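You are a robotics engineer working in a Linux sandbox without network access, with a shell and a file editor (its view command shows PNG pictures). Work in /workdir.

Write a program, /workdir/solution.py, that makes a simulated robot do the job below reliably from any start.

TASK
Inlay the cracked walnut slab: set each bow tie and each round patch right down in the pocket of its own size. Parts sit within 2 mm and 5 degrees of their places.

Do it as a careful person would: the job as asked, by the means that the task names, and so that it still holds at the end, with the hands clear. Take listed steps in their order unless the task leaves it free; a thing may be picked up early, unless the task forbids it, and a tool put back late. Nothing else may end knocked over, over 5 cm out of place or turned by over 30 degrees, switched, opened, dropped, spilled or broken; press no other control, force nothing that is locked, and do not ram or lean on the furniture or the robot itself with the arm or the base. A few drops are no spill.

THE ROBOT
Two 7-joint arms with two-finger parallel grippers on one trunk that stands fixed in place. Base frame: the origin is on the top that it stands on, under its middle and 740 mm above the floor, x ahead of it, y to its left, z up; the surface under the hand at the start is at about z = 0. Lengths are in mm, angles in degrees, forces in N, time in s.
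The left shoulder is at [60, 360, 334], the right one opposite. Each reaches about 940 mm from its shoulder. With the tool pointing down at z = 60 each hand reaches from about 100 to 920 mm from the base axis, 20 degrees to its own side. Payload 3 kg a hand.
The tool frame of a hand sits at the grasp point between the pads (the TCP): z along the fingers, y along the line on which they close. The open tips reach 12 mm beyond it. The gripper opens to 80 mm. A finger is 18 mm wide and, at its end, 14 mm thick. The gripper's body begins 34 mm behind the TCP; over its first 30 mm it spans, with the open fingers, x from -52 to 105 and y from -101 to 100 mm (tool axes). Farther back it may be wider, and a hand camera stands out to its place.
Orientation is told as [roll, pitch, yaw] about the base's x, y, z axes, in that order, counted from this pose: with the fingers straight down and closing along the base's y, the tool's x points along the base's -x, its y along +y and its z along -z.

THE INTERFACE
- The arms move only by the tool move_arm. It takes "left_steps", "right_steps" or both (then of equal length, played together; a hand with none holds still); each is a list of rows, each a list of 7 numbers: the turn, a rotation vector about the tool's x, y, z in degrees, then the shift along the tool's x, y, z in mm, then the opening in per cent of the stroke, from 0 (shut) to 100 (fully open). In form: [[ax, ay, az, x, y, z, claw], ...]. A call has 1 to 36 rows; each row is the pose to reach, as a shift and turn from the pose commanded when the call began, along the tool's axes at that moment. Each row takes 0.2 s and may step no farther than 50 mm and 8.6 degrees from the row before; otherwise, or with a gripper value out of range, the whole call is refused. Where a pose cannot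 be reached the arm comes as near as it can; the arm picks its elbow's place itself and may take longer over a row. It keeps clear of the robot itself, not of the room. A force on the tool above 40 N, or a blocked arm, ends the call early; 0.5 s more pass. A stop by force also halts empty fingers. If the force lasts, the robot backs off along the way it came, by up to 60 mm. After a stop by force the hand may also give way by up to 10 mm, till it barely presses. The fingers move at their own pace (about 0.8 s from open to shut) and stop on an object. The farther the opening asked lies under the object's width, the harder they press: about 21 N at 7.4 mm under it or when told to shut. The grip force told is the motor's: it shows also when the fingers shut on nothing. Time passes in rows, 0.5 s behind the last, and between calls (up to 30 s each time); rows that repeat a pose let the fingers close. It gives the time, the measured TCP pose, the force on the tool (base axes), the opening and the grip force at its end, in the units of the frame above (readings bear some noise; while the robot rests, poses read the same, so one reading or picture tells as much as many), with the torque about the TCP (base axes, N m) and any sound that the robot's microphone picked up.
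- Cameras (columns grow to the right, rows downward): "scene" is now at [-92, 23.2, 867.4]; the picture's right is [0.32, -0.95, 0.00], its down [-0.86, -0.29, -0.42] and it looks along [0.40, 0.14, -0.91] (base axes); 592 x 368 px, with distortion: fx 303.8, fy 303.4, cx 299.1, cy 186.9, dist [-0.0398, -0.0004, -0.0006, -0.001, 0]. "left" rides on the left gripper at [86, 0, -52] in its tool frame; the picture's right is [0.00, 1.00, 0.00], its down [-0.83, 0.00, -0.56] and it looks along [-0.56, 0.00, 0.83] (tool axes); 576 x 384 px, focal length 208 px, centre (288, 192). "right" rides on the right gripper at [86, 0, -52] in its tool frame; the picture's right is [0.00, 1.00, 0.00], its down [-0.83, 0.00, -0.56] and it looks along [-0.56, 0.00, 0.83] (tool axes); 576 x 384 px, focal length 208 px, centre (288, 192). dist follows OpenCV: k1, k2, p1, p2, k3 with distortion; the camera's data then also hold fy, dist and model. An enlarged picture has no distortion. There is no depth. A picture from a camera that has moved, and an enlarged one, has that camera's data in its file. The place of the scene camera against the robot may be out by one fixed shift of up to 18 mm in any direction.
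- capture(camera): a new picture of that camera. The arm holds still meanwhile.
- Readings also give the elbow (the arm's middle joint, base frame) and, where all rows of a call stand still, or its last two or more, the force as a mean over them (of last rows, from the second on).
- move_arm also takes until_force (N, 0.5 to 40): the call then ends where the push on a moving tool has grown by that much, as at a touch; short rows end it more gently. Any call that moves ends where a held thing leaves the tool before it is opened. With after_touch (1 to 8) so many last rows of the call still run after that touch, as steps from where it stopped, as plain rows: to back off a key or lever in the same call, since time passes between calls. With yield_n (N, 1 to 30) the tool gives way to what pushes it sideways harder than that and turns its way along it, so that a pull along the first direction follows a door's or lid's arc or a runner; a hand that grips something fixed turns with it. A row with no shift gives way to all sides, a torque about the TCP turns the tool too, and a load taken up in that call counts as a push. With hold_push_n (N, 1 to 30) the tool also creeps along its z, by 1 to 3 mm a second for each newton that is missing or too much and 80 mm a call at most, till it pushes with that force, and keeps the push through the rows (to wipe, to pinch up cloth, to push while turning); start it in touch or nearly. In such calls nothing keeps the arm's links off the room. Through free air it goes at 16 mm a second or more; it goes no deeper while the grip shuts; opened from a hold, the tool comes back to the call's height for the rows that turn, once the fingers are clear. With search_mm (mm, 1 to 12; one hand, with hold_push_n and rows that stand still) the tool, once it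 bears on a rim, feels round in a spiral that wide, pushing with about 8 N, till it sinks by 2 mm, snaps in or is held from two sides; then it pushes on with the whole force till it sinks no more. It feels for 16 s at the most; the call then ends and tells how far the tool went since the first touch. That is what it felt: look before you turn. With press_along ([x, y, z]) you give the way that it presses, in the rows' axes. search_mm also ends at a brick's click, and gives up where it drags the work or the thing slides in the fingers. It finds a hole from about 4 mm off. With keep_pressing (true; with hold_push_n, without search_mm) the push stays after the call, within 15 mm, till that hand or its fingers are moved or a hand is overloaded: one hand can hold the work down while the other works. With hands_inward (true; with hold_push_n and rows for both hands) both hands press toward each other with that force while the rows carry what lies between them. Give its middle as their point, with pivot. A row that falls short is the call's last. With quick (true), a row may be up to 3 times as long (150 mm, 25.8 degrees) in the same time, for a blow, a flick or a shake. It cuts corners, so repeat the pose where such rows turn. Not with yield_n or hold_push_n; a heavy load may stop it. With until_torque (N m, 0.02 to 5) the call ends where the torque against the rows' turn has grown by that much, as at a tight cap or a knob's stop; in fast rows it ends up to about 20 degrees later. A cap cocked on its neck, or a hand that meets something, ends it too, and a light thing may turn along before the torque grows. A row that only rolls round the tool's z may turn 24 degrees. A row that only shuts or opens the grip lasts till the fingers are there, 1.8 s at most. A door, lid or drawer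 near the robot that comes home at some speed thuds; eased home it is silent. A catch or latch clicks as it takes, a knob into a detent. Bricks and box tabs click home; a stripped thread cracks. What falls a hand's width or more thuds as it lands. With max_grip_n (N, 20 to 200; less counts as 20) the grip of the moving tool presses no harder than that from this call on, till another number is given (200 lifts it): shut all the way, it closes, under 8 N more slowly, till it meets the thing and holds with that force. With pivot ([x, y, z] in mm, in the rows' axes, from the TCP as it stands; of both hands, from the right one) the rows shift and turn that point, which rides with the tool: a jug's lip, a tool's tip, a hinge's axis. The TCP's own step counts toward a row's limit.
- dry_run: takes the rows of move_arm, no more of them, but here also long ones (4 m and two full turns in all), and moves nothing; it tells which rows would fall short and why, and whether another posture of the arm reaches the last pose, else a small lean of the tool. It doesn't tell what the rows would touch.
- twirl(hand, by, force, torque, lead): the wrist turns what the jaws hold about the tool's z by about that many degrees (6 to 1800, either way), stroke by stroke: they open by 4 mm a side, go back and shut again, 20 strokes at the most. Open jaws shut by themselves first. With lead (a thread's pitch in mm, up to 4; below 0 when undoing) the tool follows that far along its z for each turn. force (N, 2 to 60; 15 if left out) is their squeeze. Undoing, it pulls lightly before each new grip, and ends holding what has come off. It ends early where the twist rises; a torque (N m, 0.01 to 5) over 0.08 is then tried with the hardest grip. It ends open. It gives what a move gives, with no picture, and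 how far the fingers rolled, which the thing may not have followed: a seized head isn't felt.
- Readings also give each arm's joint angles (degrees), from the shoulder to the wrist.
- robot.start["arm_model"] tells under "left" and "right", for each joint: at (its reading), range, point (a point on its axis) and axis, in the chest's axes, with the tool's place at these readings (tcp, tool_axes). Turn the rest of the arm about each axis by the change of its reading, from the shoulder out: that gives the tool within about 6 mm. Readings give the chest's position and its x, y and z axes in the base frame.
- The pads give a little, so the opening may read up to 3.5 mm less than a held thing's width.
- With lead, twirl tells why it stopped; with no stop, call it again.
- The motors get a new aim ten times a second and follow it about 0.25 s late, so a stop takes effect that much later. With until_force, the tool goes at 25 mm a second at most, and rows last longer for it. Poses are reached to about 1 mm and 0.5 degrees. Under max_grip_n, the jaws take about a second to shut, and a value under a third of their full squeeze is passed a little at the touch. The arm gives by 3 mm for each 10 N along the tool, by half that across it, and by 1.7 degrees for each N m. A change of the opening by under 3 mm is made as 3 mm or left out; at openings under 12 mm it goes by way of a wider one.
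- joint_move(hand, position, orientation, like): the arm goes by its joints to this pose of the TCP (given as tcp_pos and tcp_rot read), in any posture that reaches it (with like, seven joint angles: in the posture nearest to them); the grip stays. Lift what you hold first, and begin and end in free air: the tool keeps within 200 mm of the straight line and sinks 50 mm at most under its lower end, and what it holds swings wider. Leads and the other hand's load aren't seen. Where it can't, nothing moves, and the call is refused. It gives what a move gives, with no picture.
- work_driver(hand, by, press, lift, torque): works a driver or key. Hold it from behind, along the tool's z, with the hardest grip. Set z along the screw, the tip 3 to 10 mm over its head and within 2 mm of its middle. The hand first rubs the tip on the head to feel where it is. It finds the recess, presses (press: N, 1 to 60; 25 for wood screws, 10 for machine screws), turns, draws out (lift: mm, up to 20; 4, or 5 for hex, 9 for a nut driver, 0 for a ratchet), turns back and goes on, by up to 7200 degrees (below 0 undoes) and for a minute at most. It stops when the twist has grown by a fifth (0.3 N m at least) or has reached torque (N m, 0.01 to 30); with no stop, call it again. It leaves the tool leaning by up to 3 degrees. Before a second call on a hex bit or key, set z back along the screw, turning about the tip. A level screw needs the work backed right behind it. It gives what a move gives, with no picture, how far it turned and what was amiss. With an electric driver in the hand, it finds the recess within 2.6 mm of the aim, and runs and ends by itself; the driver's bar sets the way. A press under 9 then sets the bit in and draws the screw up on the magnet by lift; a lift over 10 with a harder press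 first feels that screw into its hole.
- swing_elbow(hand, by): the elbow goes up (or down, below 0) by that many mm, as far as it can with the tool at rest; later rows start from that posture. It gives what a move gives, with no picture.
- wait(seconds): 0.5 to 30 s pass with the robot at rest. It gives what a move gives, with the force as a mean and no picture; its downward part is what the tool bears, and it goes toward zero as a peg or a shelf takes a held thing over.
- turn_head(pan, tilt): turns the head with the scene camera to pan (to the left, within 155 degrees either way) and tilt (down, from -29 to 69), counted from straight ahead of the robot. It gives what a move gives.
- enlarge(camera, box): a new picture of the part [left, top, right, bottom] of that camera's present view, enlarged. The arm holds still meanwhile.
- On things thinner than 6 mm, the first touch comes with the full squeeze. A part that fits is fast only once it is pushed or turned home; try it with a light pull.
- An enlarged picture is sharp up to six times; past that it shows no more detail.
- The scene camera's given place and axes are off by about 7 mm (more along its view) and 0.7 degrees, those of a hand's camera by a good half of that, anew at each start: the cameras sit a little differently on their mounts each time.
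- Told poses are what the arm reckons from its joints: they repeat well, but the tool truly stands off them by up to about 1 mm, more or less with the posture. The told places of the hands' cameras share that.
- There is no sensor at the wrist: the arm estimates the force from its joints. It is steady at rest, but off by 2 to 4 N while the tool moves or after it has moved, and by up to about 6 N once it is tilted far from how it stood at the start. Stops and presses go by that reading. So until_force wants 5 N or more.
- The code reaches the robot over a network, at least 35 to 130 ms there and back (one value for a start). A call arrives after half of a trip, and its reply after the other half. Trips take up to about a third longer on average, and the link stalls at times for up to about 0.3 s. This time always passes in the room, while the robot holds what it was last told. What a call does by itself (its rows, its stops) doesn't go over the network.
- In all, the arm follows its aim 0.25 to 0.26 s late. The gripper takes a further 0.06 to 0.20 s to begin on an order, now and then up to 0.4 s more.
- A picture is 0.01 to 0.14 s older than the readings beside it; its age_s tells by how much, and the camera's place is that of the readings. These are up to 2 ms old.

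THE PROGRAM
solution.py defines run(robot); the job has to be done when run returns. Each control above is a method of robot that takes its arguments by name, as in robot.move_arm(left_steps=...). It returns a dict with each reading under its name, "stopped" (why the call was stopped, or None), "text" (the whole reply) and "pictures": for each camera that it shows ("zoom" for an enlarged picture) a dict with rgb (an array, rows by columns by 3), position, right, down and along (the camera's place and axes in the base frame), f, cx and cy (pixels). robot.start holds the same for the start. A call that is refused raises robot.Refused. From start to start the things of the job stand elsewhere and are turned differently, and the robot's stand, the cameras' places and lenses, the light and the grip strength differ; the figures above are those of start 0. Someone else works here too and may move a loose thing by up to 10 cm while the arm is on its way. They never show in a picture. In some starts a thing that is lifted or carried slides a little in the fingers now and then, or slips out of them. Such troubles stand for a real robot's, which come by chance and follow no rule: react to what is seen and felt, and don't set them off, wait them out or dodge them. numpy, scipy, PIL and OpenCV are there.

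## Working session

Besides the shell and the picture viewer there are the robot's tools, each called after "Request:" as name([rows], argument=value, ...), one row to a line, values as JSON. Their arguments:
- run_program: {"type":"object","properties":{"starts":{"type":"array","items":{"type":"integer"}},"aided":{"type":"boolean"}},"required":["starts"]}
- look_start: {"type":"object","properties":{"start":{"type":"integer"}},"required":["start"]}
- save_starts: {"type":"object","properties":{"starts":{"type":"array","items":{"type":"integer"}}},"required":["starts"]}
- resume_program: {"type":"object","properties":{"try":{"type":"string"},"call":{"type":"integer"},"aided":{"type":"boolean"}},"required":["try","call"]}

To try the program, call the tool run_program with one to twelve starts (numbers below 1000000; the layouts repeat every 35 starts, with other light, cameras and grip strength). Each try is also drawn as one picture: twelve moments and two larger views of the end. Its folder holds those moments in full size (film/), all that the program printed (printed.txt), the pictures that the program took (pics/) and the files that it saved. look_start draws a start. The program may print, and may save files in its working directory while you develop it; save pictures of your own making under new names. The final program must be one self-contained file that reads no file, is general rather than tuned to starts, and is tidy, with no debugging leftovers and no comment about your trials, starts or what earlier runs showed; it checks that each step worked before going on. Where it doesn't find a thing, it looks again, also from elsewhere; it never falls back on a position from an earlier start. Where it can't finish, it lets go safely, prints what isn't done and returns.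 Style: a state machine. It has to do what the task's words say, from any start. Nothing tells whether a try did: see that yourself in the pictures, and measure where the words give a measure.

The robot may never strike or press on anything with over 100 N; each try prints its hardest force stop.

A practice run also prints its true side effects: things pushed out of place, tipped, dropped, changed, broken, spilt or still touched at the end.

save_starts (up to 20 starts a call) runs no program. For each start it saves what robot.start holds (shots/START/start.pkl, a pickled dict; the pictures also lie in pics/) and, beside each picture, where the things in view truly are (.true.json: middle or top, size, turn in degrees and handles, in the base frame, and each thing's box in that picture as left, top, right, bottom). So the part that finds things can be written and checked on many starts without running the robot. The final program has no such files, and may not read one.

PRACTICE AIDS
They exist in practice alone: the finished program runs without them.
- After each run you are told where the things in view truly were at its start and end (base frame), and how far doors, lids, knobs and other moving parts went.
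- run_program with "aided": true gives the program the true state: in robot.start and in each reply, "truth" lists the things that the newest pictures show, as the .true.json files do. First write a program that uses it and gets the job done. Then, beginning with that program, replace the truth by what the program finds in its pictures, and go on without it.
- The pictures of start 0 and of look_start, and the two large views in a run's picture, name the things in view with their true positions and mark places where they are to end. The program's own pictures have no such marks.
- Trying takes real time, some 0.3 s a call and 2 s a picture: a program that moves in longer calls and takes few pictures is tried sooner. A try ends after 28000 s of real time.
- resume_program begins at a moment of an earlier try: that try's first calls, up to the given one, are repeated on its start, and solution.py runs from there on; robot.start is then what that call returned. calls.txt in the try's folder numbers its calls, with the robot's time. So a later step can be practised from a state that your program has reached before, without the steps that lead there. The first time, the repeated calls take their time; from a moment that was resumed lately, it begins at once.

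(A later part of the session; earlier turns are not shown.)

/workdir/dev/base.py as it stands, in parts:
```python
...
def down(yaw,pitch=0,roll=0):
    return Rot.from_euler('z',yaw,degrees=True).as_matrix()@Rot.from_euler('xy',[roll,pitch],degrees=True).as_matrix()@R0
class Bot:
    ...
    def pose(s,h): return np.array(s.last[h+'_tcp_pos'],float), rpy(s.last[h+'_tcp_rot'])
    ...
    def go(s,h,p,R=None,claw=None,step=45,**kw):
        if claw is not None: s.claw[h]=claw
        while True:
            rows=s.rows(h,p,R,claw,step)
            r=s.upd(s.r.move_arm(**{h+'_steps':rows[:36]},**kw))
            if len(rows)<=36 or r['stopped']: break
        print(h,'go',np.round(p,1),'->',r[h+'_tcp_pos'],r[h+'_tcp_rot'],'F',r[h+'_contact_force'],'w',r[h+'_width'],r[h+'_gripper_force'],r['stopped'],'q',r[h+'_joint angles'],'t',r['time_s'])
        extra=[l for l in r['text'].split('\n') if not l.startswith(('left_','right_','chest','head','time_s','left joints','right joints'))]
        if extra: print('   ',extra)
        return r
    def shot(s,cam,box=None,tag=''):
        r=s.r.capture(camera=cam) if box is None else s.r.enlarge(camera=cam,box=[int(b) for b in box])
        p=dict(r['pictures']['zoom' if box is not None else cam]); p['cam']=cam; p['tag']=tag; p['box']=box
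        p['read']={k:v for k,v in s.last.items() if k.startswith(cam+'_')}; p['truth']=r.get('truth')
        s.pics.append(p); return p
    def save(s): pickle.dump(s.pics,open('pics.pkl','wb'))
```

```bash
cd /workdir; ls runs/005_start13 runs/005_start13/pics; head -14 runs/005_start13/printed.txt | cut -c1-600; grep -n "^right" runs/005_start13/printed.txt | cut -c1-420 | tail -10; cd runs/005_start13/pics; python3 -c "
import cv2,glob,numpy as np
fs=sorted(glob.glob('0*.png'))[3:]
ims=[cv2.resize(cv2.imread(f),(576,384)) for f in fs]
while len(ims)%3: ims.append(ims[0]*0)
cv2.imwrite('/workdir/tmp/a.png',np.vstack([np.hstack(ims[i:i+3]) for i in range(0,len(ims),3)]))"
```

```text
runs/005_start13:
calls.txt
film
film.png
pics
pics.pkl
printed.txt
solution.py

runs/005_start13/pics:
000_left.json
000_left.png
000_right.json
000_right.png
000_scene.json
000_scene.png
004_scene.json
004_scene.png
025_left.json
025_left.png
028_left.json
028_left.png
030_left.json
030_left.png
031_scene.json
031_scene.png
/workdir/runs/005_start13 True
left go [250 650 380] -> [249.4, 651.0, 379.9] [0.2, 0.0, 40.0] F [1.3, -0.7, 1.2] w 80.1 0.0 None q [-33.4, -40.8, -19.6, 146.8, -13.5, 72.8, -4.4] t 4.9
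right go [ 350 -190  300] -> [349.5, -189.6, 300.1] [-0.3, 0.0, 0.1] F [-0.6, -0.7, -2.0] w 80.1 0.0 None q [1.8, -41.0, 28.0, 157.3, 20.1, 62.0, 13.8] t 7.1
dict_keys(['stopped', 'text', 'taken', 'truth', 'pictures']) taken
right [54, 181, 25] 0 {'stopped': None, 'text': 'right hand would fall short: row 2, 3 (row 2: the arm would meet the other arm; short by 95.0 mm and 0.0 degrees; no clear posture reaches the last pose from here; it does with the tool turned by [30.0, 0.0, 0.0] degrees about the base axes)', 'right hand would fall short': 'row 2, 3 (row 2: the arm would meet the other arm; short by 95.0 mm and 0.0 degrees; no clear posture reaches the last pose from here; it does with the tool turned by [30.0, 0.0, 0.0] degrees about the base axes)', 'truth': [{'name': 'maple bow tie', 'centre': [280.0, -535.0
right [54, 181, 25] 90 {'stopped': None, 'text': 'right hand would fall short: row 2, 3 (row 2: the arm would meet the other arm; short by 88.0 mm and 0.0 degrees; another posture of the arm reaches the last pose)', 'right hand would fall short': 'row 2, 3 (row 2: the arm would meet the other arm; short by 88.0 mm and 0.0 degrees; another posture of the arm reaches the last pose)', 'truth': [{'name': 'maple bow tie', 'centre': [280.0, -535.0, 11.0], 'size': [96.0, 36.0, 21.0], 'yaw': -108.0, 'tilt': 0, 'foot_top_z': [0.0, 21.0]}, {'name': 'maple bow tie', 'centre': [127.0, 71.0, 11.0], 'size':
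right [54, 181, 25] 180 {'stopped': None, 'text': 'right hand would fall short: row 2, 3 (row 2: the arm would meet the other arm; short by 122.0 mm and 0.0 degrees; no clear posture reaches the last pose from here; it does with the tool turned by [30.0, -1.0, 0.0] degrees about the base axes)', 'right hand would fall short': 'row 2, 3 (row 2: the arm would meet the other arm; short by 122.0 mm and 0.0 degrees; no clear posture reaches the last pose from here; it does with the tool turned by [30.0, -1.0, 0.0] degrees about the base axes)', 'truth': [{'name': 'maple bow tie', 'centre': [280.0, 
right [127, 71, 25] 90 {'stopped': None, 'text': 'every row is in reach', 'every row is in reach': '', 'truth': [{'name': 'maple bow tie', 'centre': [280.0, -535.0, 11.0], 'size': [96.0, 36.0, 21.0], 'yaw': -108.0, 'tilt': 0, 'foot_top_z': [0.0, 21.0]}, {'name': 'maple bow tie', 'centre': [127.0, 71.0, 11.0], 'size': [84.0, 32.0, 21.0], 'yaw': -83.0, 'tilt': 0, 'foot_top_z': [0.0, 21.0]}, {'name': 'maple bow tie', 'centre': [343.0, 111.0, 11.0], 'size': [72.0, 27.0, 21.0], 'yaw': -88.0, 'tilt': 0, 'foot_top_z': [0.0, 21.0]}, {'name': 'maple bow tie', 'centre': [423.0, -513.0, 11.0], 'size': [7
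right [127, 71, 25] 0 {'stopped': None, 'text': 'every row is in reach', 'every row is in reach': '', 'truth': [{'name': 'maple bow tie', 'centre': [280.0, -535.0, 11.0], 'size': [96.0, 36.0, 21.0], 'yaw': -108.0, 'tilt': 0, 'foot_top_z': [0.0, 21.0]}, {'name': 'maple bow tie', 'centre': [127.0, 71.0, 11.0], 'size': [84.0, 32.0, 21.0], 'yaw': -83.0, 'tilt': 0, 'foot_top_z': [0.0, 21.0]}, {'name': 'maple bow tie', 'centre': [343.0, 111.0, 11.0], 'size': [72.0, 27.0, 21.0], 'yaw': -88.0, 'tilt': 0, 'foot_top_z': [0.0, 21.0]}, {'name': 'maple bow tie', 'centre': [423.0, -513.0, 11.0], 'size': [72
right [80, 77, 25] 90 {'stopped': None, 'text': "right hand would fall short: row 3 (row 3: the arm would meet the robot's body; short by 141.0 mm and 0.0 degrees; another posture of the arm reaches the last pose)", 'right hand would fall short': "row 3 (row 3: the arm would meet the robot's body; short by 141.0 mm and 0.0 degrees; another posture of the arm reaches the last pose)", 'truth': [{'name': 'maple bow tie', 'centre': [280.0, -535.0, 11.0], 'size': [96.0, 36.0, 21.0], 'yaw': -108.0, 'tilt': 0, 'foot_top_z': [0.0, 21.0]}, {'name': 'maple bow tie', 'centre': [127.0, 71.0, 11.0], 'size'
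right [80, 77, 25] -90 {'stopped': None, 'text': "right hand would fall short: row 2, 3 (row 2: the arm would meet the robot's body; short by 134.0 mm and 0.0 degrees; another posture of the arm reaches the last pose)", 'right hand would fall short': "row 2, 3 (row 2: the arm would meet the robot's body; short by 134.0 mm and 0.0 degrees; another posture of the arm reaches the last pose)", 'truth': [{'name': 'maple bow tie', 'centre': [280.0, -535.0, 11.0], 'size': [96.0, 36.0, 21.0], 'yaw': -108.0, 'tilt': 0, 'foot_top_z': [0.0, 21.0]}, {'name': 'maple bow tie', 'centre': [127.0, 71.0, 11.0],
right [177, 277, 25] 90 {'stopped': None, 'text': 'right hand would fall short: row 2, 3 (row 2: the arm would meet the other arm; short by 63.0 mm and 0.0 degrees; no clear posture reaches the last pose from here)', 'right hand would fall short': 'row 2, 3 (row 2: the arm would meet the other arm; short by 63.0 mm and 0.0 degrees; no clear posture reaches the last pose from here)', 'truth': [{'name': 'maple bow tie', 'centre': [280.0, -535.0, 11.0], 'size': [96.0, 36.0, 21.0], 'yaw': -108.0, 'tilt': 0, 'foot_top_z': [0.0, 21.0]}, {'name': 'maple bow tie', 'centre': [127.0, 71.0, 11.0], 'size'
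right go [ 250 -650  380] -> [249.1, -650.8, 377.7] [0.6, 0.5, -40.0] F [-0.9, -0.6, -0.9] w 80.1 0.0 None q [-36.2, -39.8, -17.7, 146.8, -11.3, 72.6, -6.4] t 10.5
left go [300 150 300] -> [300.6, 149.0, 301.5] [0.1, -0.2, 0.2] F [0.8, -0.4, 0.8] w 80.1 0.1 None q [7.1, -47.4, 32.9, 159.1, 25.9, 65.5, 19.7] t 14.2
3:right go [ 350 -190  300] -> [349.5, -189.6, 300.1] [-0.3, 0.0, 0.1] F [-0.6, -0.7, -2.0] w 80.1 0.0 None q [1.8, -41.0, 28.0, 157.3, 20.1, 62.0, 13.8] t 7.1
5:right [54, 181, 25] 0 {'stopped': None, 'text': 'right hand would fall short: row 2, 3 (row 2: the arm would meet the other arm; short by 95.0 mm and 0.0 degrees; no clear posture reaches the last pose from here; it does with the tool turned by [30.0, 0.0, 0.0] degrees about the base axes)', 'right hand would fall short': 'row 2, 3 (row 2: the arm would meet the other arm; short by 95.0 mm and 0.0 degrees; no clear
6:right [54, 181, 25] 90 {'stopped': None, 'text': 'right hand would fall short: row 2, 3 (row 2: the arm would meet the other arm; short by 88.0 mm and 0.0 degrees; another posture of the arm reaches the last pose)', 'right hand would fall short': 'row 2, 3 (row 2: the arm would meet the other arm; short by 88.0 mm and 0.0 degrees; another posture of the arm reaches the last pose)', 'truth': [{'name': 'maple bow tie
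7:right [54, 181, 25] 180 {'stopped': None, 'text': 'right hand would fall short: row 2, 3 (row 2: the arm would meet the other arm; short by 122.0 mm and 0.0 degrees; no clear posture reaches the last pose from here; it does with the tool turned by [30.0, -1.0, 0.0] degrees about the base axes)', 'right hand would fall short': 'row 2, 3 (row 2: the arm would meet the other arm; short by 122.0 mm and 0.0 degrees; no 
8:right [127, 71, 25] 90 {'stopped': None, 'text': 'every row is in reach', 'every row is in reach': '', 'truth': [{'name': 'maple bow tie', 'centre': [280.0, -535.0, 11.0], 'size': [96.0, 36.0, 21.0], 'yaw': -108.0, 'tilt': 0, 'foot_top_z': [0.0, 21.0]}, {'name': 'maple bow tie', 'centre': [127.0, 71.0, 11.0], 'size': [84.0, 32.0, 21.0], 'yaw': -83.0, 'tilt': 0, 'foot_top_z': [0.0, 21.0]}, {'name': 'maple bow tie', 
9:right [127, 71, 25] 0 {'stopped': None, 'text': 'every row is in reach', 'every row is in reach': '', 'truth': [{'name': 'maple bow tie', 'centre': [280.0, -535.0, 11.0], 'size': [96.0, 36.0, 21.0], 'yaw': -108.0, 'tilt': 0, 'foot_top_z': [0.0, 21.0]}, {'name': 'maple bow tie', 'centre': [127.0, 71.0, 11.0], 'size': [84.0, 32.0, 21.0], 'yaw': -83.0, 'tilt': 0, 'foot_top_z': [0.0, 21.0]}, {'name': 'maple bow tie', '
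10:right [80, 77, 25] 90 {'stopped': None, 'text': "right hand would fall short: row 3 (row 3: the arm would meet the robot's body; short by 141.0 mm and 0.0 degrees; another posture of the arm reaches the last pose)", 'right hand would fall short': "row 3 (row 3: the arm would meet the robot's body; short by 141.0 mm and 0.0 degrees; another posture of the arm reaches the last pose)", 'truth': [{'name': 'maple bow t
11:right [80, 77, 25] -90 {'stopped': None, 'text': "right hand would fall short: row 2, 3 (row 2: the arm would meet the robot's body; short by 134.0 mm and 0.0 degrees; another posture of the arm reaches the last pose)", 'right hand would fall short': "row 2, 3 (row 2: the arm would meet the robot's body; short by 134.0 mm and 0.0 degrees; another posture of the arm reaches the last pose)", 'truth': [{'name': 'mapl
12:right [177, 277, 25] 90 {'stopped': None, 'text': 'right hand would fall short: row 2, 3 (row 2: the arm would meet the other arm; short by 63.0 mm and 0.0 degrees; no clear posture reaches the last pose from here)', 'right hand would fall short': 'row 2, 3 (row 2: the arm would meet the other arm; short by 63.0 mm and 0.0 degrees; no clear posture reaches the last pose from here)', 'truth': [{'name': 'maple bow t
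13:right go [ 250 -650  380] -> [249.1, -650.8, 377.7] [0.6, 0.5, -40.0] F [-0.9, -0.6, -0.9] w 80.1 0.0 None q [-36.2, -39.8, -17.7, 146.8, -11.3, 72.6, -6.4] t 10.5
```

View /workdir/tmp/a.png

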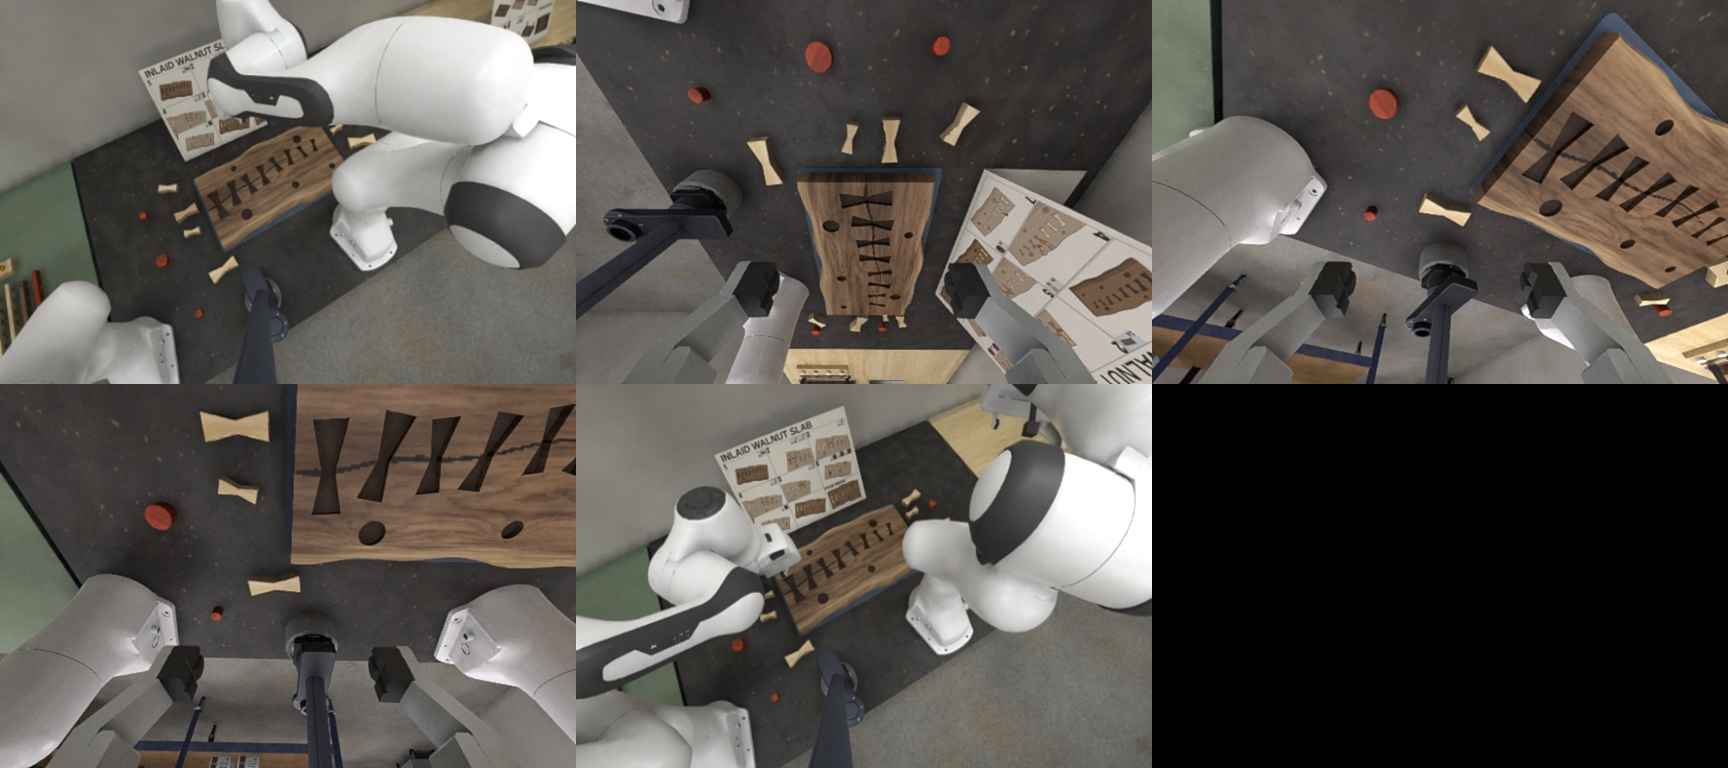

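```bash
cd /workdir; cat > dev/e2.py <<'EOF'
def run(robot):
    b=Bot(robot)
    tr=[t for t in robot.start['truth'] if 'slab' in t['name']]
    sx,sy=(tr[0]['centre'][:2] if tr else (310,-190))
    for h in ('left','right'):
        p,R=b.pose(h); b.go(h,[p[0],p[1],max(p[2],370)])
    b.go('left',[340,sy+330,330],down(0,30))
    b.go('right',[340,sy-330,330],down(0,30))
    b.shot('left',tag='surv'); b.shot('right',tag='surv'); b.shot('scene',tag='surv')
    th={}
    for p in b.pics+[{'truth':robot.start['truth']}]:
        for t in p['truth']: th[(t['name'],tuple(t['centre']))]=t
    pickle.dump(list(th.values()),open('truth.pkl','wb'))
    b.save()
    print('N',len(th))
EOF
cat dev/base.py dev/e2.py > solution.py; python3 -c "
exec(open('dev/base.py').read()); print(down(0,30))"
```

```text
[[-0.8660254  0.        -0.5      ]
 [ 0.         1.         0.       ]
 [ 0.5        0.        -0.8660254]]
```

Request:
run_program(starts=[0,13], aided=true)

```text
start 0: the program ran to its end; ended at 6 s after 7 calls; force stops 0; side effects: none; picture: runs/006_start0/film.png
truly, at the start (base frame, mm): maple bow tie middle [329.0, -156.0, 11.0], turned -85.0 degrees; maple bow tie middle [385.0, 467.0, 11.0], turned -55.0 degrees; maple bow tie middle [495.0, -174.0, 11.0], turned -90.0 degrees; maple bow tie middle [155.0, -148.0, 11.0], turned -109.0 degrees; maple bow tie middle [462.0, 475.0, 11.0], turned 71.0 degrees; maple bow tie middle [304.0, 474.0, 11.0], turned -118.0 degrees; maple bow tie middle [404.0, -157.0, 11.0], turned -92.0 degrees; round red patch middle [311.0, 557.0, 11.0], turned -74.0 degrees; round red patch middle [270.0, -202.0, 11.0], turned -70.0 degrees; round red patch middle [449.0, -121.0, 11.0], turned 15.0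 degrees; round red patch middle [411.0, 552.0, 11.0], turned 71.0 degrees; leaflet middle [611.0, 248.0, 133.0], turned -90.0 degrees; cracked walnut slab middle [360.0, 160.0, 21.0], turned -90.0 degrees
truly, at the end (base frame, mm): maple bow tie middle [329.0, -156.0, 11.0], turned -85.0 degrees; maple bow tie middle [226.0, 506.0, 11.0], turned -85.0 degrees; maple bow tie middle [385.0, 467.0, 11.0], turned -55.0 degrees; maple bow tie middle [495.0, -174.0, 11.0], turned -90.0 degrees; maple bow tie middle [155.0, -148.0, 11.0], turned -109.0 degrees; maple bow tie middle [462.0, 475.0, 11.0], turned 71.0 degrees; maple bow tie middle [304.0, 474.0, 11.0], turned -118.0 degrees; maple bow tie middle [404.0, -157.0, 11.0], turned -92.0 degrees; round red patch middle [311.0, 557.0, 11.0], turned -74.0 degrees; round red patch middle [270.0, -202.0, 11.0], turned -70.0 degrees; round red patch middle [449.0, -121.0, 11.0], turned 15.0 degrees; round red patch middle [411.0, 552.0, 11.0], turned 71.0 degrees; round red patch middle [151.0, 610.0, 11.0], turned -159.0 degrees; leaflet middle [611.0, 248.0, 133.0], turned -90.0 degrees
left go [461.9 521.4 370. ] -> [461.4, 521.3, 370.2] [0.0, -0.1, 0.0] F [0.8, 0.9, 0.9] w 80.0 0.1 None q [-21.0, -21.6, -0.9, 135.7, -0.3, 65.9, -21.6] t 0.8
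right go [580.7 -30.2 370. ] -> [580.6, -30.5, 370.1] [0.0, 0.0, 0.0] F [0.0, 0.7, 1.0] w 80.0 0.0 None q [27.3, 10.6, 5.5, 99.2, -1.1, 70.3, 33.1] t 1.8
left go [340. 490. 330.] -> [340.0, 489.8, 330.2] [0.2, 29.9, 0.1] F [-1.7, 2.6, 2.4] w 80.0 0.1 None q [-21.4, -23.7, 2.6, 141.3, -8.6, 90.8, -17.2] t 3.1
right go [ 340. -170.  330.] -> [340.1, -170.0, 330.1] [-0.1, 29.9, 0.0] F [-0.6, 0.4, 4.0] w 80.0 0.0 None q [23.7, -19.4, 2.5, 137.7, 13.4, 89.2, 22.4] t 5.2
N 15

start 13: the program ran to its end; ended at 6 s after 7 calls; force stops 0; side effects: none; picture: runs/006_start13/film.png
truly, at the start (base frame, mm): maple bow tie middle [280.0, -535.0, 11.0], turned -108.0 degrees; maple bow tie middle [127.0, 71.0, 11.0], turned -83.0 degrees; maple bow tie middle [343.0, 111.0, 11.0], turned -88.0 degrees; maple bow tie middle [423.0, -513.0, 11.0], turned -76.0 degrees; maple bow tie middle [451.0, 137.0, 11.0], turned -115.0 degrees; maple bow tie middle [276.0, 116.0, 11.0], turned -104.0 degrees; maple bow tie middle [368.0, -482.0, 11.0], turned -80.0 degrees; round red patch middle [240.0, 228.0, 11.0], turned -119.0 degrees; round red patch middle [362.0, -569.0, 11.0], turned 24.0 degrees; round red patch middle [401.0, 240.0, 11.0], turned 96.0 degrees; round red patch middle [54.0, 181.0, 11.0], turned 161.0 degrees; leaflet middle [614.0, -160.0, 133.0], turned -91.0 degrees; cracked walnut slab middle [310.0, -190.0, 21.0], turned -90.0 degrees
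truly, at the end (base frame, mm): maple bow tie middle [280.0, -535.0, 11.0], turned -108.0 degrees; maple bow tie middle [127.0, 71.0, 11.0], turned -83.0 degrees; maple bow tie middle [343.0, 111.0, 11.0], turned -88.0 degrees; maple bow tie middle [423.0, -513.0, 11.0], turned -76.0 degrees; maple bow tie middle [141.0, -523.0, 11.0], turned -50.0 degrees; maple bow tie middle [451.0, 137.0, 11.0], turned -115.0 degrees; maple bow tie middle [276.0, 116.0, 11.0], turned -104.0 degrees; maple bow tie middle [368.0, -482.0, 11.0], turned -80.0 degrees; round red patch middle [240.0, 228.0, 11.0], turned -119.0 degrees; round red patch middle [125.0, -598.0, 11.0], turned 59.0 degrees; round red patch middle [362.0, -569.0, 11.0], turned 24.0 degrees; round red patch middle [401.0, 240.0, 11.0], turned 96.0 degrees; round red patch middle [54.0, 181.0, 11.0], turned 161.0 degrees
left go [553.6 -86.2 370. ] -> [553.6, -85.7, 370.0] [-0.1, -0.1, 0.0] F [0.6, -0.5, 0.2] w 80.1 0.0 None q [12.4, 23.6, 36.7, 85.9, -14.3, 75.1, 50.5] t 1.2
right go [ 447.2 -496.   370. ] -> [447.2, -496.4, 370.2] [0.0, 0.1, 0.2] F [-0.6, -0.5, -1.6] w 80.1 0.1 None q [-19.3, -25.7, -0.1, 139.1, -0.1, 66.6, -19.5] t 1.9
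left go [340. 140. 330.] -> [339.3, 139.2, 329.4] [-0.3, 29.8, 0.0] F [0.8, -0.9, 0.4] w 80.1 0.1 None q [-1.6, -19.7, 29.1, 135.3, 21.3, 90.4, 18.6] t 3.9
right go [ 340. -520.  330.] -> [339.6, -519.9, 330.2] [0.0, 29.9, 0.1] F [-0.3, -0.9, -0.2] w 80.1 0.1 None q [-22.6, -21.8, -0.1, 139.8, -11.1, 90.0, -20.0] t 5.3
N 15
```

```bash
cd /workdir; sed -i "s/^        print(h,'go'/        if not getattr(s,'quiet',0): print(h,'go'/" dev/base.py; sed -i "s/    b=Bot(robot)/    b=Bot(robot); b.quiet=1/" dev/e2.py; cat dev/base.py dev/e2.py > solution.py
```

```text
(no output)
```

Request:
run_program(starts=[2,3,11,15,18,23,29,30,34,6,24,19], aided=true)

```text
start 2: the program ran to its end; ended at 5 s after 7 calls; force stops 0; side effects: none; picture: runs/007_start2/film.png
truly, at the start (base frame, mm): maple bow tie middle [282.0, -532.0, 11.0], turned -82.0 degrees; maple bow tie middle [119.0, 63.0, 11.0], turned -121.0 degrees; maple bow tie middle [462.0, 121.0, 11.0], turned -97.0 degrees; maple bow tie middle [401.0, -533.0, 11.0], turned -94.0 degrees; maple bow tie middle [327.0, 121.0, 11.0], turned -70.0 degrees; maple bow tie middle [210.0, 109.0, 11.0], turned 93.0 degrees; maple bow tie middle [353.0, -496.0, 11.0], turned -84.0 degrees; round red patch middle [244.0, 226.0, 11.0], turned -84.0 degrees; round red patch middle [474.0, -584.0, 11.0], turned 31.0 degrees; round red patch middle [427.0, 229.0, 11.0], turned 61.0 degrees; round red patch middle [252.0, 302.0, 11.0], turned -163.0 degrees; leaflet middle [584.0, -170.0, 133.0], turned -89.0 degrees
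truly, at the end (base frame, mm): maple bow tie middle [282.0, -532.0, 11.0], turned -82.0 degrees; maple bow tie middle [119.0, 63.0, 11.0], turned -121.0 degrees; maple bow tie middle [462.0, 121.0, 11.0], turned -97.0 degrees; maple bow tie middle [401.0, -533.0, 11.0], turned -94.0 degrees; maple bow tie middle [212.0, -501.0, 11.0], turned -98.0 degrees; maple bow tie middle [327.0, 121.0, 11.0], turned -70.0 degrees; maple bow tie middle [210.0, 109.0, 11.0], turned 93.0 degrees; maple bow tie middle [353.0, -496.0, 11.0], turned -84.0 degrees; round red patch middle [244.0, 226.0, 11.0], turned -84.0 degrees; round red patch middle [157.0, -578.0, 11.0], turned 149.0 degrees; round red patch middle [474.0, -584.0, 11.0], turned 31.0 degrees; round red patch middle [427.0, 229.0, 11.0], turned 61.0 degrees; round red patch middle [252.0, 302.0, 11.0], turned -163.0 degrees
N 14

start 3: the program ran to its end; ended at 5 s after 7 calls; force stops 0; side effects: none; picture: runs/007_start3/film.png
truly, at the start (base frame, mm): maple bow tie middle [280.0, -529.0, 11.0], turned -102.0 degrees; maple bow tie middle [108.0, 46.0, 11.0], turned -79.0 degrees; maple bow tie middle [334.0, 122.0, 11.0], turned -77.0 degrees; maple bow tie middle [405.0, -519.0, 11.0], turned -116.0 degrees; maple bow tie middle [393.0, 139.0, 11.0], turned -111.0 degrees; maple bow tie middle [283.0, 152.0, 11.0], turned -89.0 degrees; maple bow tie middle [340.0, -492.0, 11.0], turned -80.0 degrees; round red patch middle [194.0, 150.0, 11.0], turned -73.0 degrees; round red patch middle [278.0, -617.0, 11.0], turned 26.0 degrees; round red patch middle [421.0, 216.0, 11.0], turned 73.0 degrees; round red patch middle [127.0, 160.0, 11.0], turned 126.0 degrees; leaflet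 middle [593.0, -110.0, 133.0], turned -83.0 degrees; cracked walnut slab middle [310.0, -190.0, 21.0], turned -90.0 degrees
truly, at the end (base frame, mm): maple bow tie middle [280.0, -529.0, 11.0], turned -102.0 degrees; maple bow tie middle [108.0, 46.0, 11.0], turned -79.0 degrees; maple bow tie middle [334.0, 122.0, 11.0], turned -77.0 degrees; maple bow tie middle [405.0, -519.0, 11.0], turned -116.0 degrees; maple bow tie middle [91.0, -489.0, 11.0], turned -115.0 degrees; maple bow tie middle [393.0, 139.0, 11.0], turned -111.0 degrees; maple bow tie middle [283.0, 152.0, 11.0], turned -89.0 degrees; maple bow tie middle [340.0, -492.0, 11.0], turned -80.0 degrees; round red patch middle [194.0, 150.0, 11.0], turned -73.0 degrees; round red patch middle [202.0, -553.0, 11.0], turned -37.0 degrees; round red patch middle [278.0, -617.0, 11.0], turned 26.0 degrees; round red patch middle [421.0, 216.0, 11.0], turned 73.0 degrees; round red patch middle [127.0, 160.0, 11.0], turned 126.0 degrees; leaflet middle [593.0, -110.0, 133.0], turned -83.0 degrees
N 15

start 11: the program ran to its end; ended at 6 s after 7 calls; force stops 0; side effects: none; picture: runs/007_start11/film.png
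truly, at the start (base frame, mm): maple bow tie middle [240.0, -527.0, 11.0], turned -98.0 degrees; maple bow tie middle [80.0, 77.0, 11.0], turned -77.0 degrees; maple bow tie middle [326.0, 133.0, 11.0], turned -86.0 degrees; maple bow tie middle [543.0, -466.0, 11.0], turned -19.0 degrees; maple bow tie middle [380.0, 148.0, 11.0], turned -97.0 degrees; maple bow tie middle [232.0, 100.0, 11.0], turned -86.0 degrees; maple bow tie middle [383.0, -519.0, 11.0], turned 168.0 degrees; round red patch middle [207.0, 212.0, 11.0], turned -68.0 degrees; round red patch middle [442.0, -523.0, 11.0], turned 44.0 degrees; round red patch middle [329.0, 213.0, 11.0], turned 77.0 degrees; round red patch middle [279.0, 152.0, 11.0], turned 96.0 degrees; leaflet middle [592.0, -158.0, 133.0], turned -88.0 degrees; cracked walnut slab middle [310.0, -190.0, 21.0], turned -90.0 degrees
truly, at the end (base frame, mm): maple bow tie middle [240.0, -527.0, 11.0], turned -98.0 degrees; maple bow tie middle [80.0, 77.0, 11.0], turned -77.0 degrees; maple bow tie middle [326.0, 133.0, 11.0], turned -86.0 degrees; maple bow tie middle [543.0, -466.0, 11.0], turned -19.0 degrees; maple bow tie middle [157.0, -470.0, 11.0], turned 137.0 degrees; maple bow tie middle [380.0, 148.0, 11.0], turned -97.0 degrees; maple bow tie middle [232.0, 100.0, 11.0], turned -86.0 degrees; maple bow tie middle [383.0, -519.0, 11.0], turned 168.0 degrees; round red patch middle [207.0, 212.0, 11.0], turned -68.0 degrees; round red patch middle [103.0, -577.0, 11.0], turned -106.0 degrees; round red patch middle [442.0, -523.0, 11.0], turned 44.0 degrees; round red patch middle [329.0, 213.0, 11.0], turned 77.0 degrees; round red patch middle [279.0, 152.0, 11.0], turned 96.0 degrees
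N 15

start 15: the program ran to its end; ended at 6 s after 7 calls; force stops 0; side effects: none; picture: runs/007_start15/film.png
truly, at the start (base frame, mm): maple bow tie middle [280.0, -509.0, 11.0], turned -73.0 degrees; maple bow tie middle [117.0, 121.0, 11.0], turned -96.0 degrees; maple bow tie middle [221.0, 161.0, 11.0], turned -85.0 degrees; maple bow tie middle [430.0, -496.0, 11.0], turned -89.0 degrees; maple bow tie middle [467.0, 99.0, 11.0], turned -95.0 degrees; maple bow tie middle [356.0, 135.0, 11.0], turned -78.0 degrees; maple bow tie middle [347.0, -504.0, 11.0], turned -92.0 degrees; round red patch middle [276.0, 204.0, 11.0], turned -76.0 degrees; round red patch middle [409.0, -602.0, 11.0], turned 42.0 degrees; round red patch middle [467.0, 225.0, 11.0], turned 42.0 degrees; round red patch middle [65.0, 185.0, 11.0], turned -162.0 degrees; leaflet middle [614.0, -206.0, 133.0], turned -90.0 degrees; cracked walnut slab middle [310.0, -190.0, 21.0], turned -90.0 degrees
truly, at the end (base frame, mm): maple bow tie middle [280.0, -509.0, 11.0], turned -73.0 degrees; maple bow tie middle [117.0, 121.0, 11.0], turned -96.0 degrees; maple bow tie middle [221.0, 161.0, 11.0], turned -85.0 degrees; maple bow tie middle [430.0, -496.0, 11.0], turned -89.0 degrees; maple bow tie middle [84.0, -491.0, 11.0], turned -64.0 degrees; maple bow tie middle [467.0, 99.0, 11.0], turned -95.0 degrees; maple bow tie middle [356.0, 135.0, 11.0], turned -78.0 degrees; maple bow tie middle [347.0, -504.0, 11.0], turned -92.0 degrees; round red patch middle [276.0, 204.0, 11.0], turned -76.0 degrees; round red patch middle [263.0, -595.0, 11.0], turned -65.0 degrees; round red patch middle [409.0, -602.0, 11.0], turned 42.0 degrees; round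 red patch middle [467.0, 225.0, 11.0], turned 42.0 degrees; round red patch middle [65.0, 185.0, 11.0], turned -162.0 degrees
N 15

start 18: the program ran to its end; ended at 5 s after 7 calls; force stops 0; side effects: none; picture: runs/007_start18/film.png
truly, at the start (base frame, mm): maple bow tie middle [274.0, -563.0, 11.0], turned -92.0 degrees; maple bow tie middle [141.0, 143.0, 11.0], turned -101.0 degrees; maple bow tie middle [322.0, 117.0, 11.0], turned -84.0 degrees; maple bow tie middle [438.0, -534.0, 11.0], turned -98.0 degrees; maple bow tie middle [392.0, 107.0, 11.0], turned -83.0 degrees; maple bow tie middle [198.0, 110.0, 11.0], turned -114.0 degrees; maple bow tie middle [356.0, -495.0, 11.0], turned -62.0 degrees; round red patch middle [228.0, 196.0, 11.0], turned -91.0 degrees; round red patch middle [214.0, -606.0, 11.0], turned 1.0 degrees; round red patch middle [363.0, 253.0, 11.0], turned 37.0 degrees; round red patch middle [218.0, 277.0, 11.0], turned 27.0 degrees; leaflet middle [590.0, -147.0, 133.0], turned -95.0 degrees; cracked walnut slab middle [310.0, -190.0, 21.0], turned -90.0 degrees
truly, at the end (base frame, mm): maple bow tie middle [274.0, -563.0, 11.0], turned -92.0 degrees; maple bow tie middle [141.0, 143.0, 11.0], turned -101.0 degrees; maple bow tie middle [322.0, 117.0, 11.0], turned -84.0 degrees; maple bow tie middle [438.0, -534.0, 11.0], turned -98.0 degrees; maple bow tie middle [99.0, -503.0, 11.0], turned -56.0 degrees; maple bow tie middle [392.0, 107.0, 11.0], turned -83.0 degrees; maple bow tie middle [198.0, 110.0, 11.0], turned -114.0 degrees; maple bow tie middle [356.0, -495.0, 11.0], turned -62.0 degrees; round red patch middle [228.0, 196.0, 11.0], turned -91.0 degrees; round red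 patch middle [176.0, -560.0, 11.0], turned -13.0 degrees; round red patch middle [214.0, -606.0, 11.0], turned 1.0 degrees; round red patch middle [363.0, 253.0, 11.0], turned 37.0 degrees; round red patch middle [218.0, 277.0, 11.0], turned 27.0 degrees; leaflet middle [590.0, -147.0, 133.0], turned -95.0 degrees
N 15

start 23: the program ran to its end; ended at 5 s after 7 calls; force stops 0; side effects: none; picture: runs/007_start23/film.png
truly, at the start (base frame, mm): maple bow tie middle [291.0, -516.0, 11.0], turned -96.0 degrees; maple bow tie middle [84.0, 83.0, 11.0], turned -83.0 degrees; maple bow tie middle [466.0, 124.0, 11.0], turned -117.0 degrees; maple bow tie middle [420.0, -551.0, 11.0], turned -86.0 degrees; maple bow tie middle [384.0, 174.0, 11.0], turned -103.0 degrees; maple bow tie middle [171.0, 115.0, 11.0], turned -131.0 degrees; maple bow tie middle [342.0, -495.0, 11.0], turned -96.0 degrees; round red patch middle [327.0, 102.0, 11.0], turned -119.0 degrees; round red patch middle [354.0, -567.0, 11.0], turned -21.0 degrees; round red patch middle [269.0, 181.0, 11.0], turned 31.0 degrees; round red patch middle [67.0, 215.0, 11.0], turned 178.0 degrees; leaflet middle [588.0, -198.0, 133.0], turned -87.0 degrees; cracked walnut slab middle [310.0, -190.0, 21.0], turned -90.0 degrees
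truly, at the end (base frame, mm): maple bow tie middle [291.0, -516.0, 11.0], turned -96.0 degrees; maple bow tie middle [84.0, 83.0, 11.0], turned -83.0 degrees; maple bow tie middle [466.0, 124.0, 11.0], turned -117.0 degrees; maple bow tie middle [420.0, -551.0, 11.0], turned -86.0 degrees; maple bow tie middle [132.0, -474.0, 11.0], turned -110.0 degrees; maple bow tie middle [384.0, 174.0, 11.0], turned -103.0 degrees; maple bow tie middle [171.0, 115.0, 11.0], turned -131.0 degrees; maple bow tie middle [342.0, -495.0, 11.0], turned -96.0 degrees; round red patch middle [327.0, 102.0, 11.0], turned -119.0 degrees; round red patch middle [220.0, -620.0, 11.0], turned -146.0 degrees; round red patch middle [354.0, -567.0, 11.0], turned -21.0 degrees; round red patch middle [269.0, 181.0, 11.0], turned 31.0 degrees; round red patch middle [67.0, 215.0, 11.0], turned 178.0 degrees
N 15

start 29: the program ran to its end; ended at 5 s after 7 calls; force stops 0; side effects: none; picture: runs/007_start29/film.png
truly, at the start (base frame, mm): maple bow tie middle [278.0, -564.0, 11.0], turned -99.0 degrees; maple bow tie middle [115.0, 19.0, 11.0], turned -99.0 degrees; maple bow tie middle [346.0, 132.0, 11.0], turned -96.0 degrees; maple bow tie middle [407.0, -517.0, 11.0], turned -91.0 degrees; maple bow tie middle [434.0, 125.0, 11.0], turned -31.0 degrees; maple bow tie middle [238.0, 103.0, 11.0], turned -132.0 degrees; maple bow tie middle [351.0, -503.0, 11.0], turned -89.0 degrees; round red patch middle [154.0, 167.0, 11.0], turned 123.0 degrees; round red patch middle [441.0, -594.0, 11.0], turned 40.0 degrees; round red patch middle [233.0, 160.0, 11.0], turned 88.0 degrees; round red patch middle [136.0, 224.0, 11.0], turned 83.0 degrees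; leaflet middle [617.0, -186.0, 133.0], turned -87.0 degrees; cracked walnut slab middle [310.0, -190.0, 21.0], turned -90.0 degrees
truly, at the end (base frame, mm): maple bow tie middle [278.0, -564.0, 11.0], turned -99.0 degrees; maple bow tie middle [115.0, 19.0, 11.0], turned -99.0 degrees; maple bow tie middle [346.0, 132.0, 11.0], turned -96.0 degrees; maple bow tie middle [407.0, -517.0, 11.0], turned -91.0 degrees; maple bow tie middle [117.0, -492.0, 11.0], turned 21.0 degrees; maple bow tie middle [434.0, 125.0, 11.0], turned -31.0 degrees; maple bow tie middle [238.0, 103.0, 11.0], turned -132.0 degrees; maple bow tie middle [351.0, -503.0, 11.0], turned -89.0 degrees; round red patch middle [154.0, 167.0, 11.0], turned 123.0 degrees; round red patch middle [173.0, -552.0, 11.0], turned -27.0 degrees; round red patch middle [441.0, -594.0, 11.0], turned 40.0 degrees; round red patch middle [233.0, 160.0, 11.0], turned 88.0 degrees; round red patch middle [136.0, 224.0, 11.0], turned 83.0 degrees
N 15

start 30: the program ran to its end; ended at 6 s after 7 calls; force stops 0; side effects: none; picture: runs/007_start30/film.png
truly, at the start (base frame, mm): maple bow tie middle [269.0, -550.0, 11.0], turned -98.0 degrees; maple bow tie middle [111.0, 5.0, 11.0], turned -60.0 degrees; maple bow tie middle [354.0, 142.0, 11.0], turned -90.0 degrees; maple bow tie middle [530.0, -481.0, 11.0], turned -55.0 degrees; maple bow tie middle [407.0, 147.0, 11.0], turned -112.0 degrees; maple bow tie middle [233.0, 107.0, 11.0], turned -103.0 degrees; maple bow tie middle [407.0, -493.0, 11.0], turned -74.0 degrees; round red patch middle [161.0, 159.0, 11.0], turned -85.0 degrees; round red patch middle [337.0, -587.0, 11.0], turned 23.0 degrees; round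 red patch middle [213.0, 165.0, 11.0], turned 67.0 degrees; round red patch middle [177.0, 277.0, 11.0], turned 172.0 degrees; leaflet middle [610.0, -89.0, 133.0], turned -84.0 degrees; cracked walnut slab middle [310.0, -190.0, 21.0], turned -90.0 degrees
truly, at the end (base frame, mm): maple bow tie middle [269.0, -550.0, 11.0], turned -98.0 degrees; maple bow tie middle [111.0, 5.0, 11.0], turned -60.0 degrees; maple bow tie middle [354.0, 142.0, 11.0], turned -90.0 degrees; maple bow tie middle [530.0, -481.0, 11.0], turned -55.0 degrees; maple bow tie middle [159.0, -501.0, 11.0], turned -113.0 degrees; maple bow tie middle [407.0, 147.0, 11.0], turned -112.0 degrees; maple bow tie middle [233.0, 107.0, 11.0], turned -103.0 degrees; maple bow tie middle [407.0, -493.0, 11.0], turned -74.0 degrees; round red patch middle [161.0, 159.0, 11.0], turned -85.0 degrees; round red patch middle [140.0, -576.0, 11.0], turned -21.0 degrees; round red patch middle [337.0, -587.0, 11.0], turned 23.0 degrees; round red patch middle [213.0, 165.0, 11.0], turned 67.0 degrees; round red patch middle [177.0, 277.0, 11.0], turned 172.0 degrees; leaflet middle [610.0, -89.0, 133.0], turned -84.0 degrees
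N 15

start 34: the program ran to its end; ended at 5 s after 7 calls; force stops 0; side effects: none; picture: runs/007_start34/film.png
truly, at the start (base frame, mm): maple bow tie middle [288.0, -570.0, 11.0], turned -94.0 degrees; maple bow tie middle [123.0, 21.0, 11.0], turned -113.0 degrees; maple bow tie middle [344.0, 115.0, 11.0], turned -82.0 degrees; maple bow tie middle [420.0, -520.0, 11.0], turned -72.0 degrees; maple bow tie middle [430.0, 108.0, 11.0], turned -95.0 degrees; maple bow tie middle [285.0, 157.0, 11.0], turned -102.0 degrees; round red patch middle [196.0, 121.0, 11.0], turned -99.0 degrees; round red patch middle [356.0, -578.0, 11.0], turned 0.0 degrees; round red patch middle [301.0, 258.0, 11.0], turned 40.0 degrees; round red patch middle [180.0, 271.0, 11.0], turned -7.0 degrees; leaflet middle [573.0, -155.0, 133.0], turned -90.0 degrees; cracked walnut slab middle [310.0, -190.0, 21.0], turned -90.0 degrees
truly, at the end (base frame, mm): maple bow tie middle [288.0, -570.0, 11.0], turned -94.0 degrees; maple bow tie middle [123.0, 21.0, 11.0], turned -113.0 degrees; maple bow tie middle [344.0, 115.0, 11.0], turned -82.0 degrees; maple bow tie middle [420.0, -520.0, 11.0], turned -72.0 degrees; maple bow tie middle [90.0, -497.0, 11.0], turned -74.0 degrees; maple bow tie middle [430.0, 108.0, 11.0], turned -95.0 degrees; maple bow tie middle [285.0, 157.0, 11.0], turned -102.0 degrees; maple bow tie middle [222.0, -498.0, 11.0], turned -89.0 degrees; round red patch middle [196.0, 121.0, 11.0], turned -99.0 degrees; round red patch middle [166.0, -593.0, 11.0], turned -26.0 degrees; round red patch middle [356.0, -578.0, 11.0], turned 0.0 degrees; round red patch middle [301.0, 258.0, 11.0], turned 40.0 degrees; round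 red patch middle [180.0, 271.0, 11.0], turned -7.0 degrees; leaflet middle [573.0, -155.0, 133.0], turned -90.0 degrees
N 15

start 6: the program ran to its end; ended at 6 s after 7 calls; force stops 0; side effects: none; picture: runs/007_start6/film.png
truly, at the start (base frame, mm): maple bow tie middle [202.0, -162.0, 11.0], turned -91.0 degrees; maple bow tie middle [373.0, 463.0, 11.0], turned -83.0 degrees; maple bow tie middle [559.0, -125.0, 11.0], turned -90.0 degrees; maple bow tie middle [323.0, -187.0, 11.0], turned -81.0 degrees; maple bow tie middle [528.0, 482.0, 11.0], turned -65.0 degrees; maple bow tie middle [421.0, 449.0, 11.0], turned -105.0 degrees; maple bow tie middle [474.0, -158.0, 11.0], turned -75.0 degrees; round red patch middle [150.0, -254.0, 11.0], turned 99.0 degrees; round red patch middle [278.0, -185.0, 11.0], turned -100.0 degrees; round red patch middle [403.0, 529.0, 11.0], turned 95.0 degrees; round red patch middle [305.0, 600.0, 11.0], turned -88.0 degrees; leaflet middle [644.0, 190.0, 133.0], turned -89.0 degrees; cracked walnut slab middle [360.0, 160.0, 21.0], turned -90.0 degrees
truly, at the end (base frame, mm): maple bow tie middle [202.0, -162.0, 11.0], turned -91.0 degrees; maple bow tie middle [195.0, 497.0, 11.0], turned -90.0 degrees; maple bow tie middle [373.0, 463.0, 11.0], turned -83.0 degrees; maple bow tie middle [559.0, -125.0, 11.0], turned -90.0 degrees; maple bow tie middle [323.0, -187.0, 11.0], turned -81.0 degrees; maple bow tie middle [528.0, 482.0, 11.0], turned -65.0 degrees; maple bow tie middle [421.0, 449.0, 11.0], turned -105.0 degrees; maple bow tie middle [474.0, -158.0, 11.0], turned -75.0 degrees; round red patch middle [267.0, 548.0, 11.0], turned -94.0 degrees; round red patch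 middle [150.0, -254.0, 11.0], turned 99.0 degrees; round red patch middle [278.0, -185.0, 11.0], turned -100.0 degrees; round red patch middle [403.0, 529.0, 11.0], turned 95.0 degrees; round red patch middle [305.0, 600.0, 11.0], turned -88.0 degrees
N 15

start 24: the program ran to its end; ended at 5 s after 7 calls; force stops 0; side effects: none; picture: runs/007_start24/film.png
truly, at the start (base frame, mm): maple bow tie middle [326.0, -205.0, 11.0], turned -79.0 degrees; maple bow tie middle [401.0, 466.0, 11.0], turned -85.0 degrees; maple bow tie middle [558.0, -56.0, 11.0], turned -98.0 degrees; maple bow tie middle [157.0, -133.0, 11.0], turned -107.0 degrees; maple bow tie middle [474.0, 483.0, 11.0], turned -105.0 degrees; maple bow tie middle [277.0, 476.0, 11.0], turned -82.0 degrees; maple bow tie middle [498.0, -149.0, 11.0], turned -100.0 degrees; round red patch middle [189.0, -236.0, 11.0], turned -20.0 degrees; round red patch middle [445.0, -134.0, 11.0], turned 44.0 degrees; round red patch middle [367.0, 548.0, 11.0], turned 91.0 degrees; round red patch middle [358.0, 620.0, 11.0], turned -67.0 degrees; leaflet middle [652.0, 223.0, 133.0], turned -84.0 degrees; cracked walnut slab middle [360.0, 160.0, 21.0], turned -90.0 degrees
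truly, at the end (base frame, mm): maple bow tie middle [326.0, -205.0, 11.0], turned -79.0 degrees; maple bow tie middle [170.0, 495.0, 11.0], turned -122.0 degrees; maple bow tie middle [401.0, 466.0, 11.0], turned -85.0 degrees; maple bow tie middle [558.0, -56.0, 11.0], turned -98.0 degrees; maple bow tie middle [157.0, -133.0, 11.0], turned -107.0 degrees; maple bow tie middle [474.0, 483.0, 11.0], turned -105.0 degrees; maple bow tie middle [277.0, 476.0, 11.0], turned -82.0 degrees; maple bow tie middle [498.0, -149.0, 11.0], turned -100.0 degrees; round red patch middle [256.0, 543.0, 11.0], turned -72.0 degrees; round red patch middle [189.0, -236.0, 11.0], turned -20.0 degrees; round red patch middle [445.0, -134.0, 11.0], turned 44.0 degrees; round red patch middle [367.0, 548.0, 11.0], turned 91.0 degrees; round red patch middle [358.0, 620.0, 11.0], turned -67.0 degrees
N 15

start 19: the program ran to its end; ended at 6 s after 7 calls; force stops 0; side effects: none; picture: runs/007_start19/film.png
truly, at the start (base frame, mm): maple bow tie middle [261.0, -246.0, 11.0], turned -80.0 degrees; maple bow tie middle [332.0, 441.0, 11.0], turned -70.0 degrees; maple bow tie middle [397.0, -192.0, 11.0], turned -98.0 degrees; maple bow tie middle [137.0, -192.0, 11.0], turned -58.0 degrees; maple bow tie middle [405.0, 455.0, 11.0], turned -107.0 degrees; maple bow tie middle [274.0, 408.0, 11.0], turned -82.0 degrees; maple bow tie middle [322.0, -184.0, 11.0], turned -109.0 degrees; round red patch middle [284.0, 519.0, 11.0], turned -7.0 degrees; round red patch middle [292.0, -377.0, 11.0], turned 36.0 degrees; round red patch middle [400.0, -292.0, 11.0], turned -16.0 degrees; round red patch middle [423.0, 517.0, 11.0], turned 55.0 degrees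; round red patch middle [313.0, 571.0, 11.0], turned -13.0 degrees; leaflet middle [586.0, 204.0, 133.0], turned -87.0 degrees; cracked walnut slab middle [310.0, 110.0, 21.0], turned -90.0 degrees
truly, at the end (base frame, mm): maple bow tie middle [261.0, -246.0, 11.0], turned -80.0 degrees; maple bow tie middle [186.0, 470.0, 11.0], turned -121.0 degrees; maple bow tie middle [332.0, 441.0, 11.0], turned -70.0 degrees; maple bow tie middle [397.0, -192.0, 11.0], turned -98.0 degrees; maple bow tie middle [137.0, -192.0, 11.0], turned -58.0 degrees; maple bow tie middle [405.0, 455.0, 11.0], turned -107.0 degrees; maple bow tie middle [274.0, 408.0, 11.0], turned -82.0 degrees; maple bow tie middle [322.0, -184.0, 11.0], turned -109.0 degrees; round red patch middle [284.0, 519.0, 11.0], turned -7.0 degrees; round red patch middle [292.0, -377.0, 11.0], turned 36.0 degrees; round red patch middle [400.0, -292.0, 11.0], turned -16.0 degrees; round red patch middle [423.0, 517.0, 11.0], turned 55.0 degrees; round red patch middle [313.0, 571.0, 11.0], turned -13.0 degrees; leaflet middle [586.0, 204.0, 133.0], turned -87.0 degrees
N 15
```

```bash
cd /workdir; python3 -c "
import pickle,cv2,numpy as np
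ims=[]
for s in [15,29,24]:
    P=pickle.load(open(f'runs/007_start{s}/pics.pkl','rb'))
    ims.append(np.hstack([cv2.resize(p['rgb'],(576,384)) for p in P]))
cv2.imwrite('tmp/a.png',np.vstack(ims)[:,:,::-1])"
```

```text
(no output)
```

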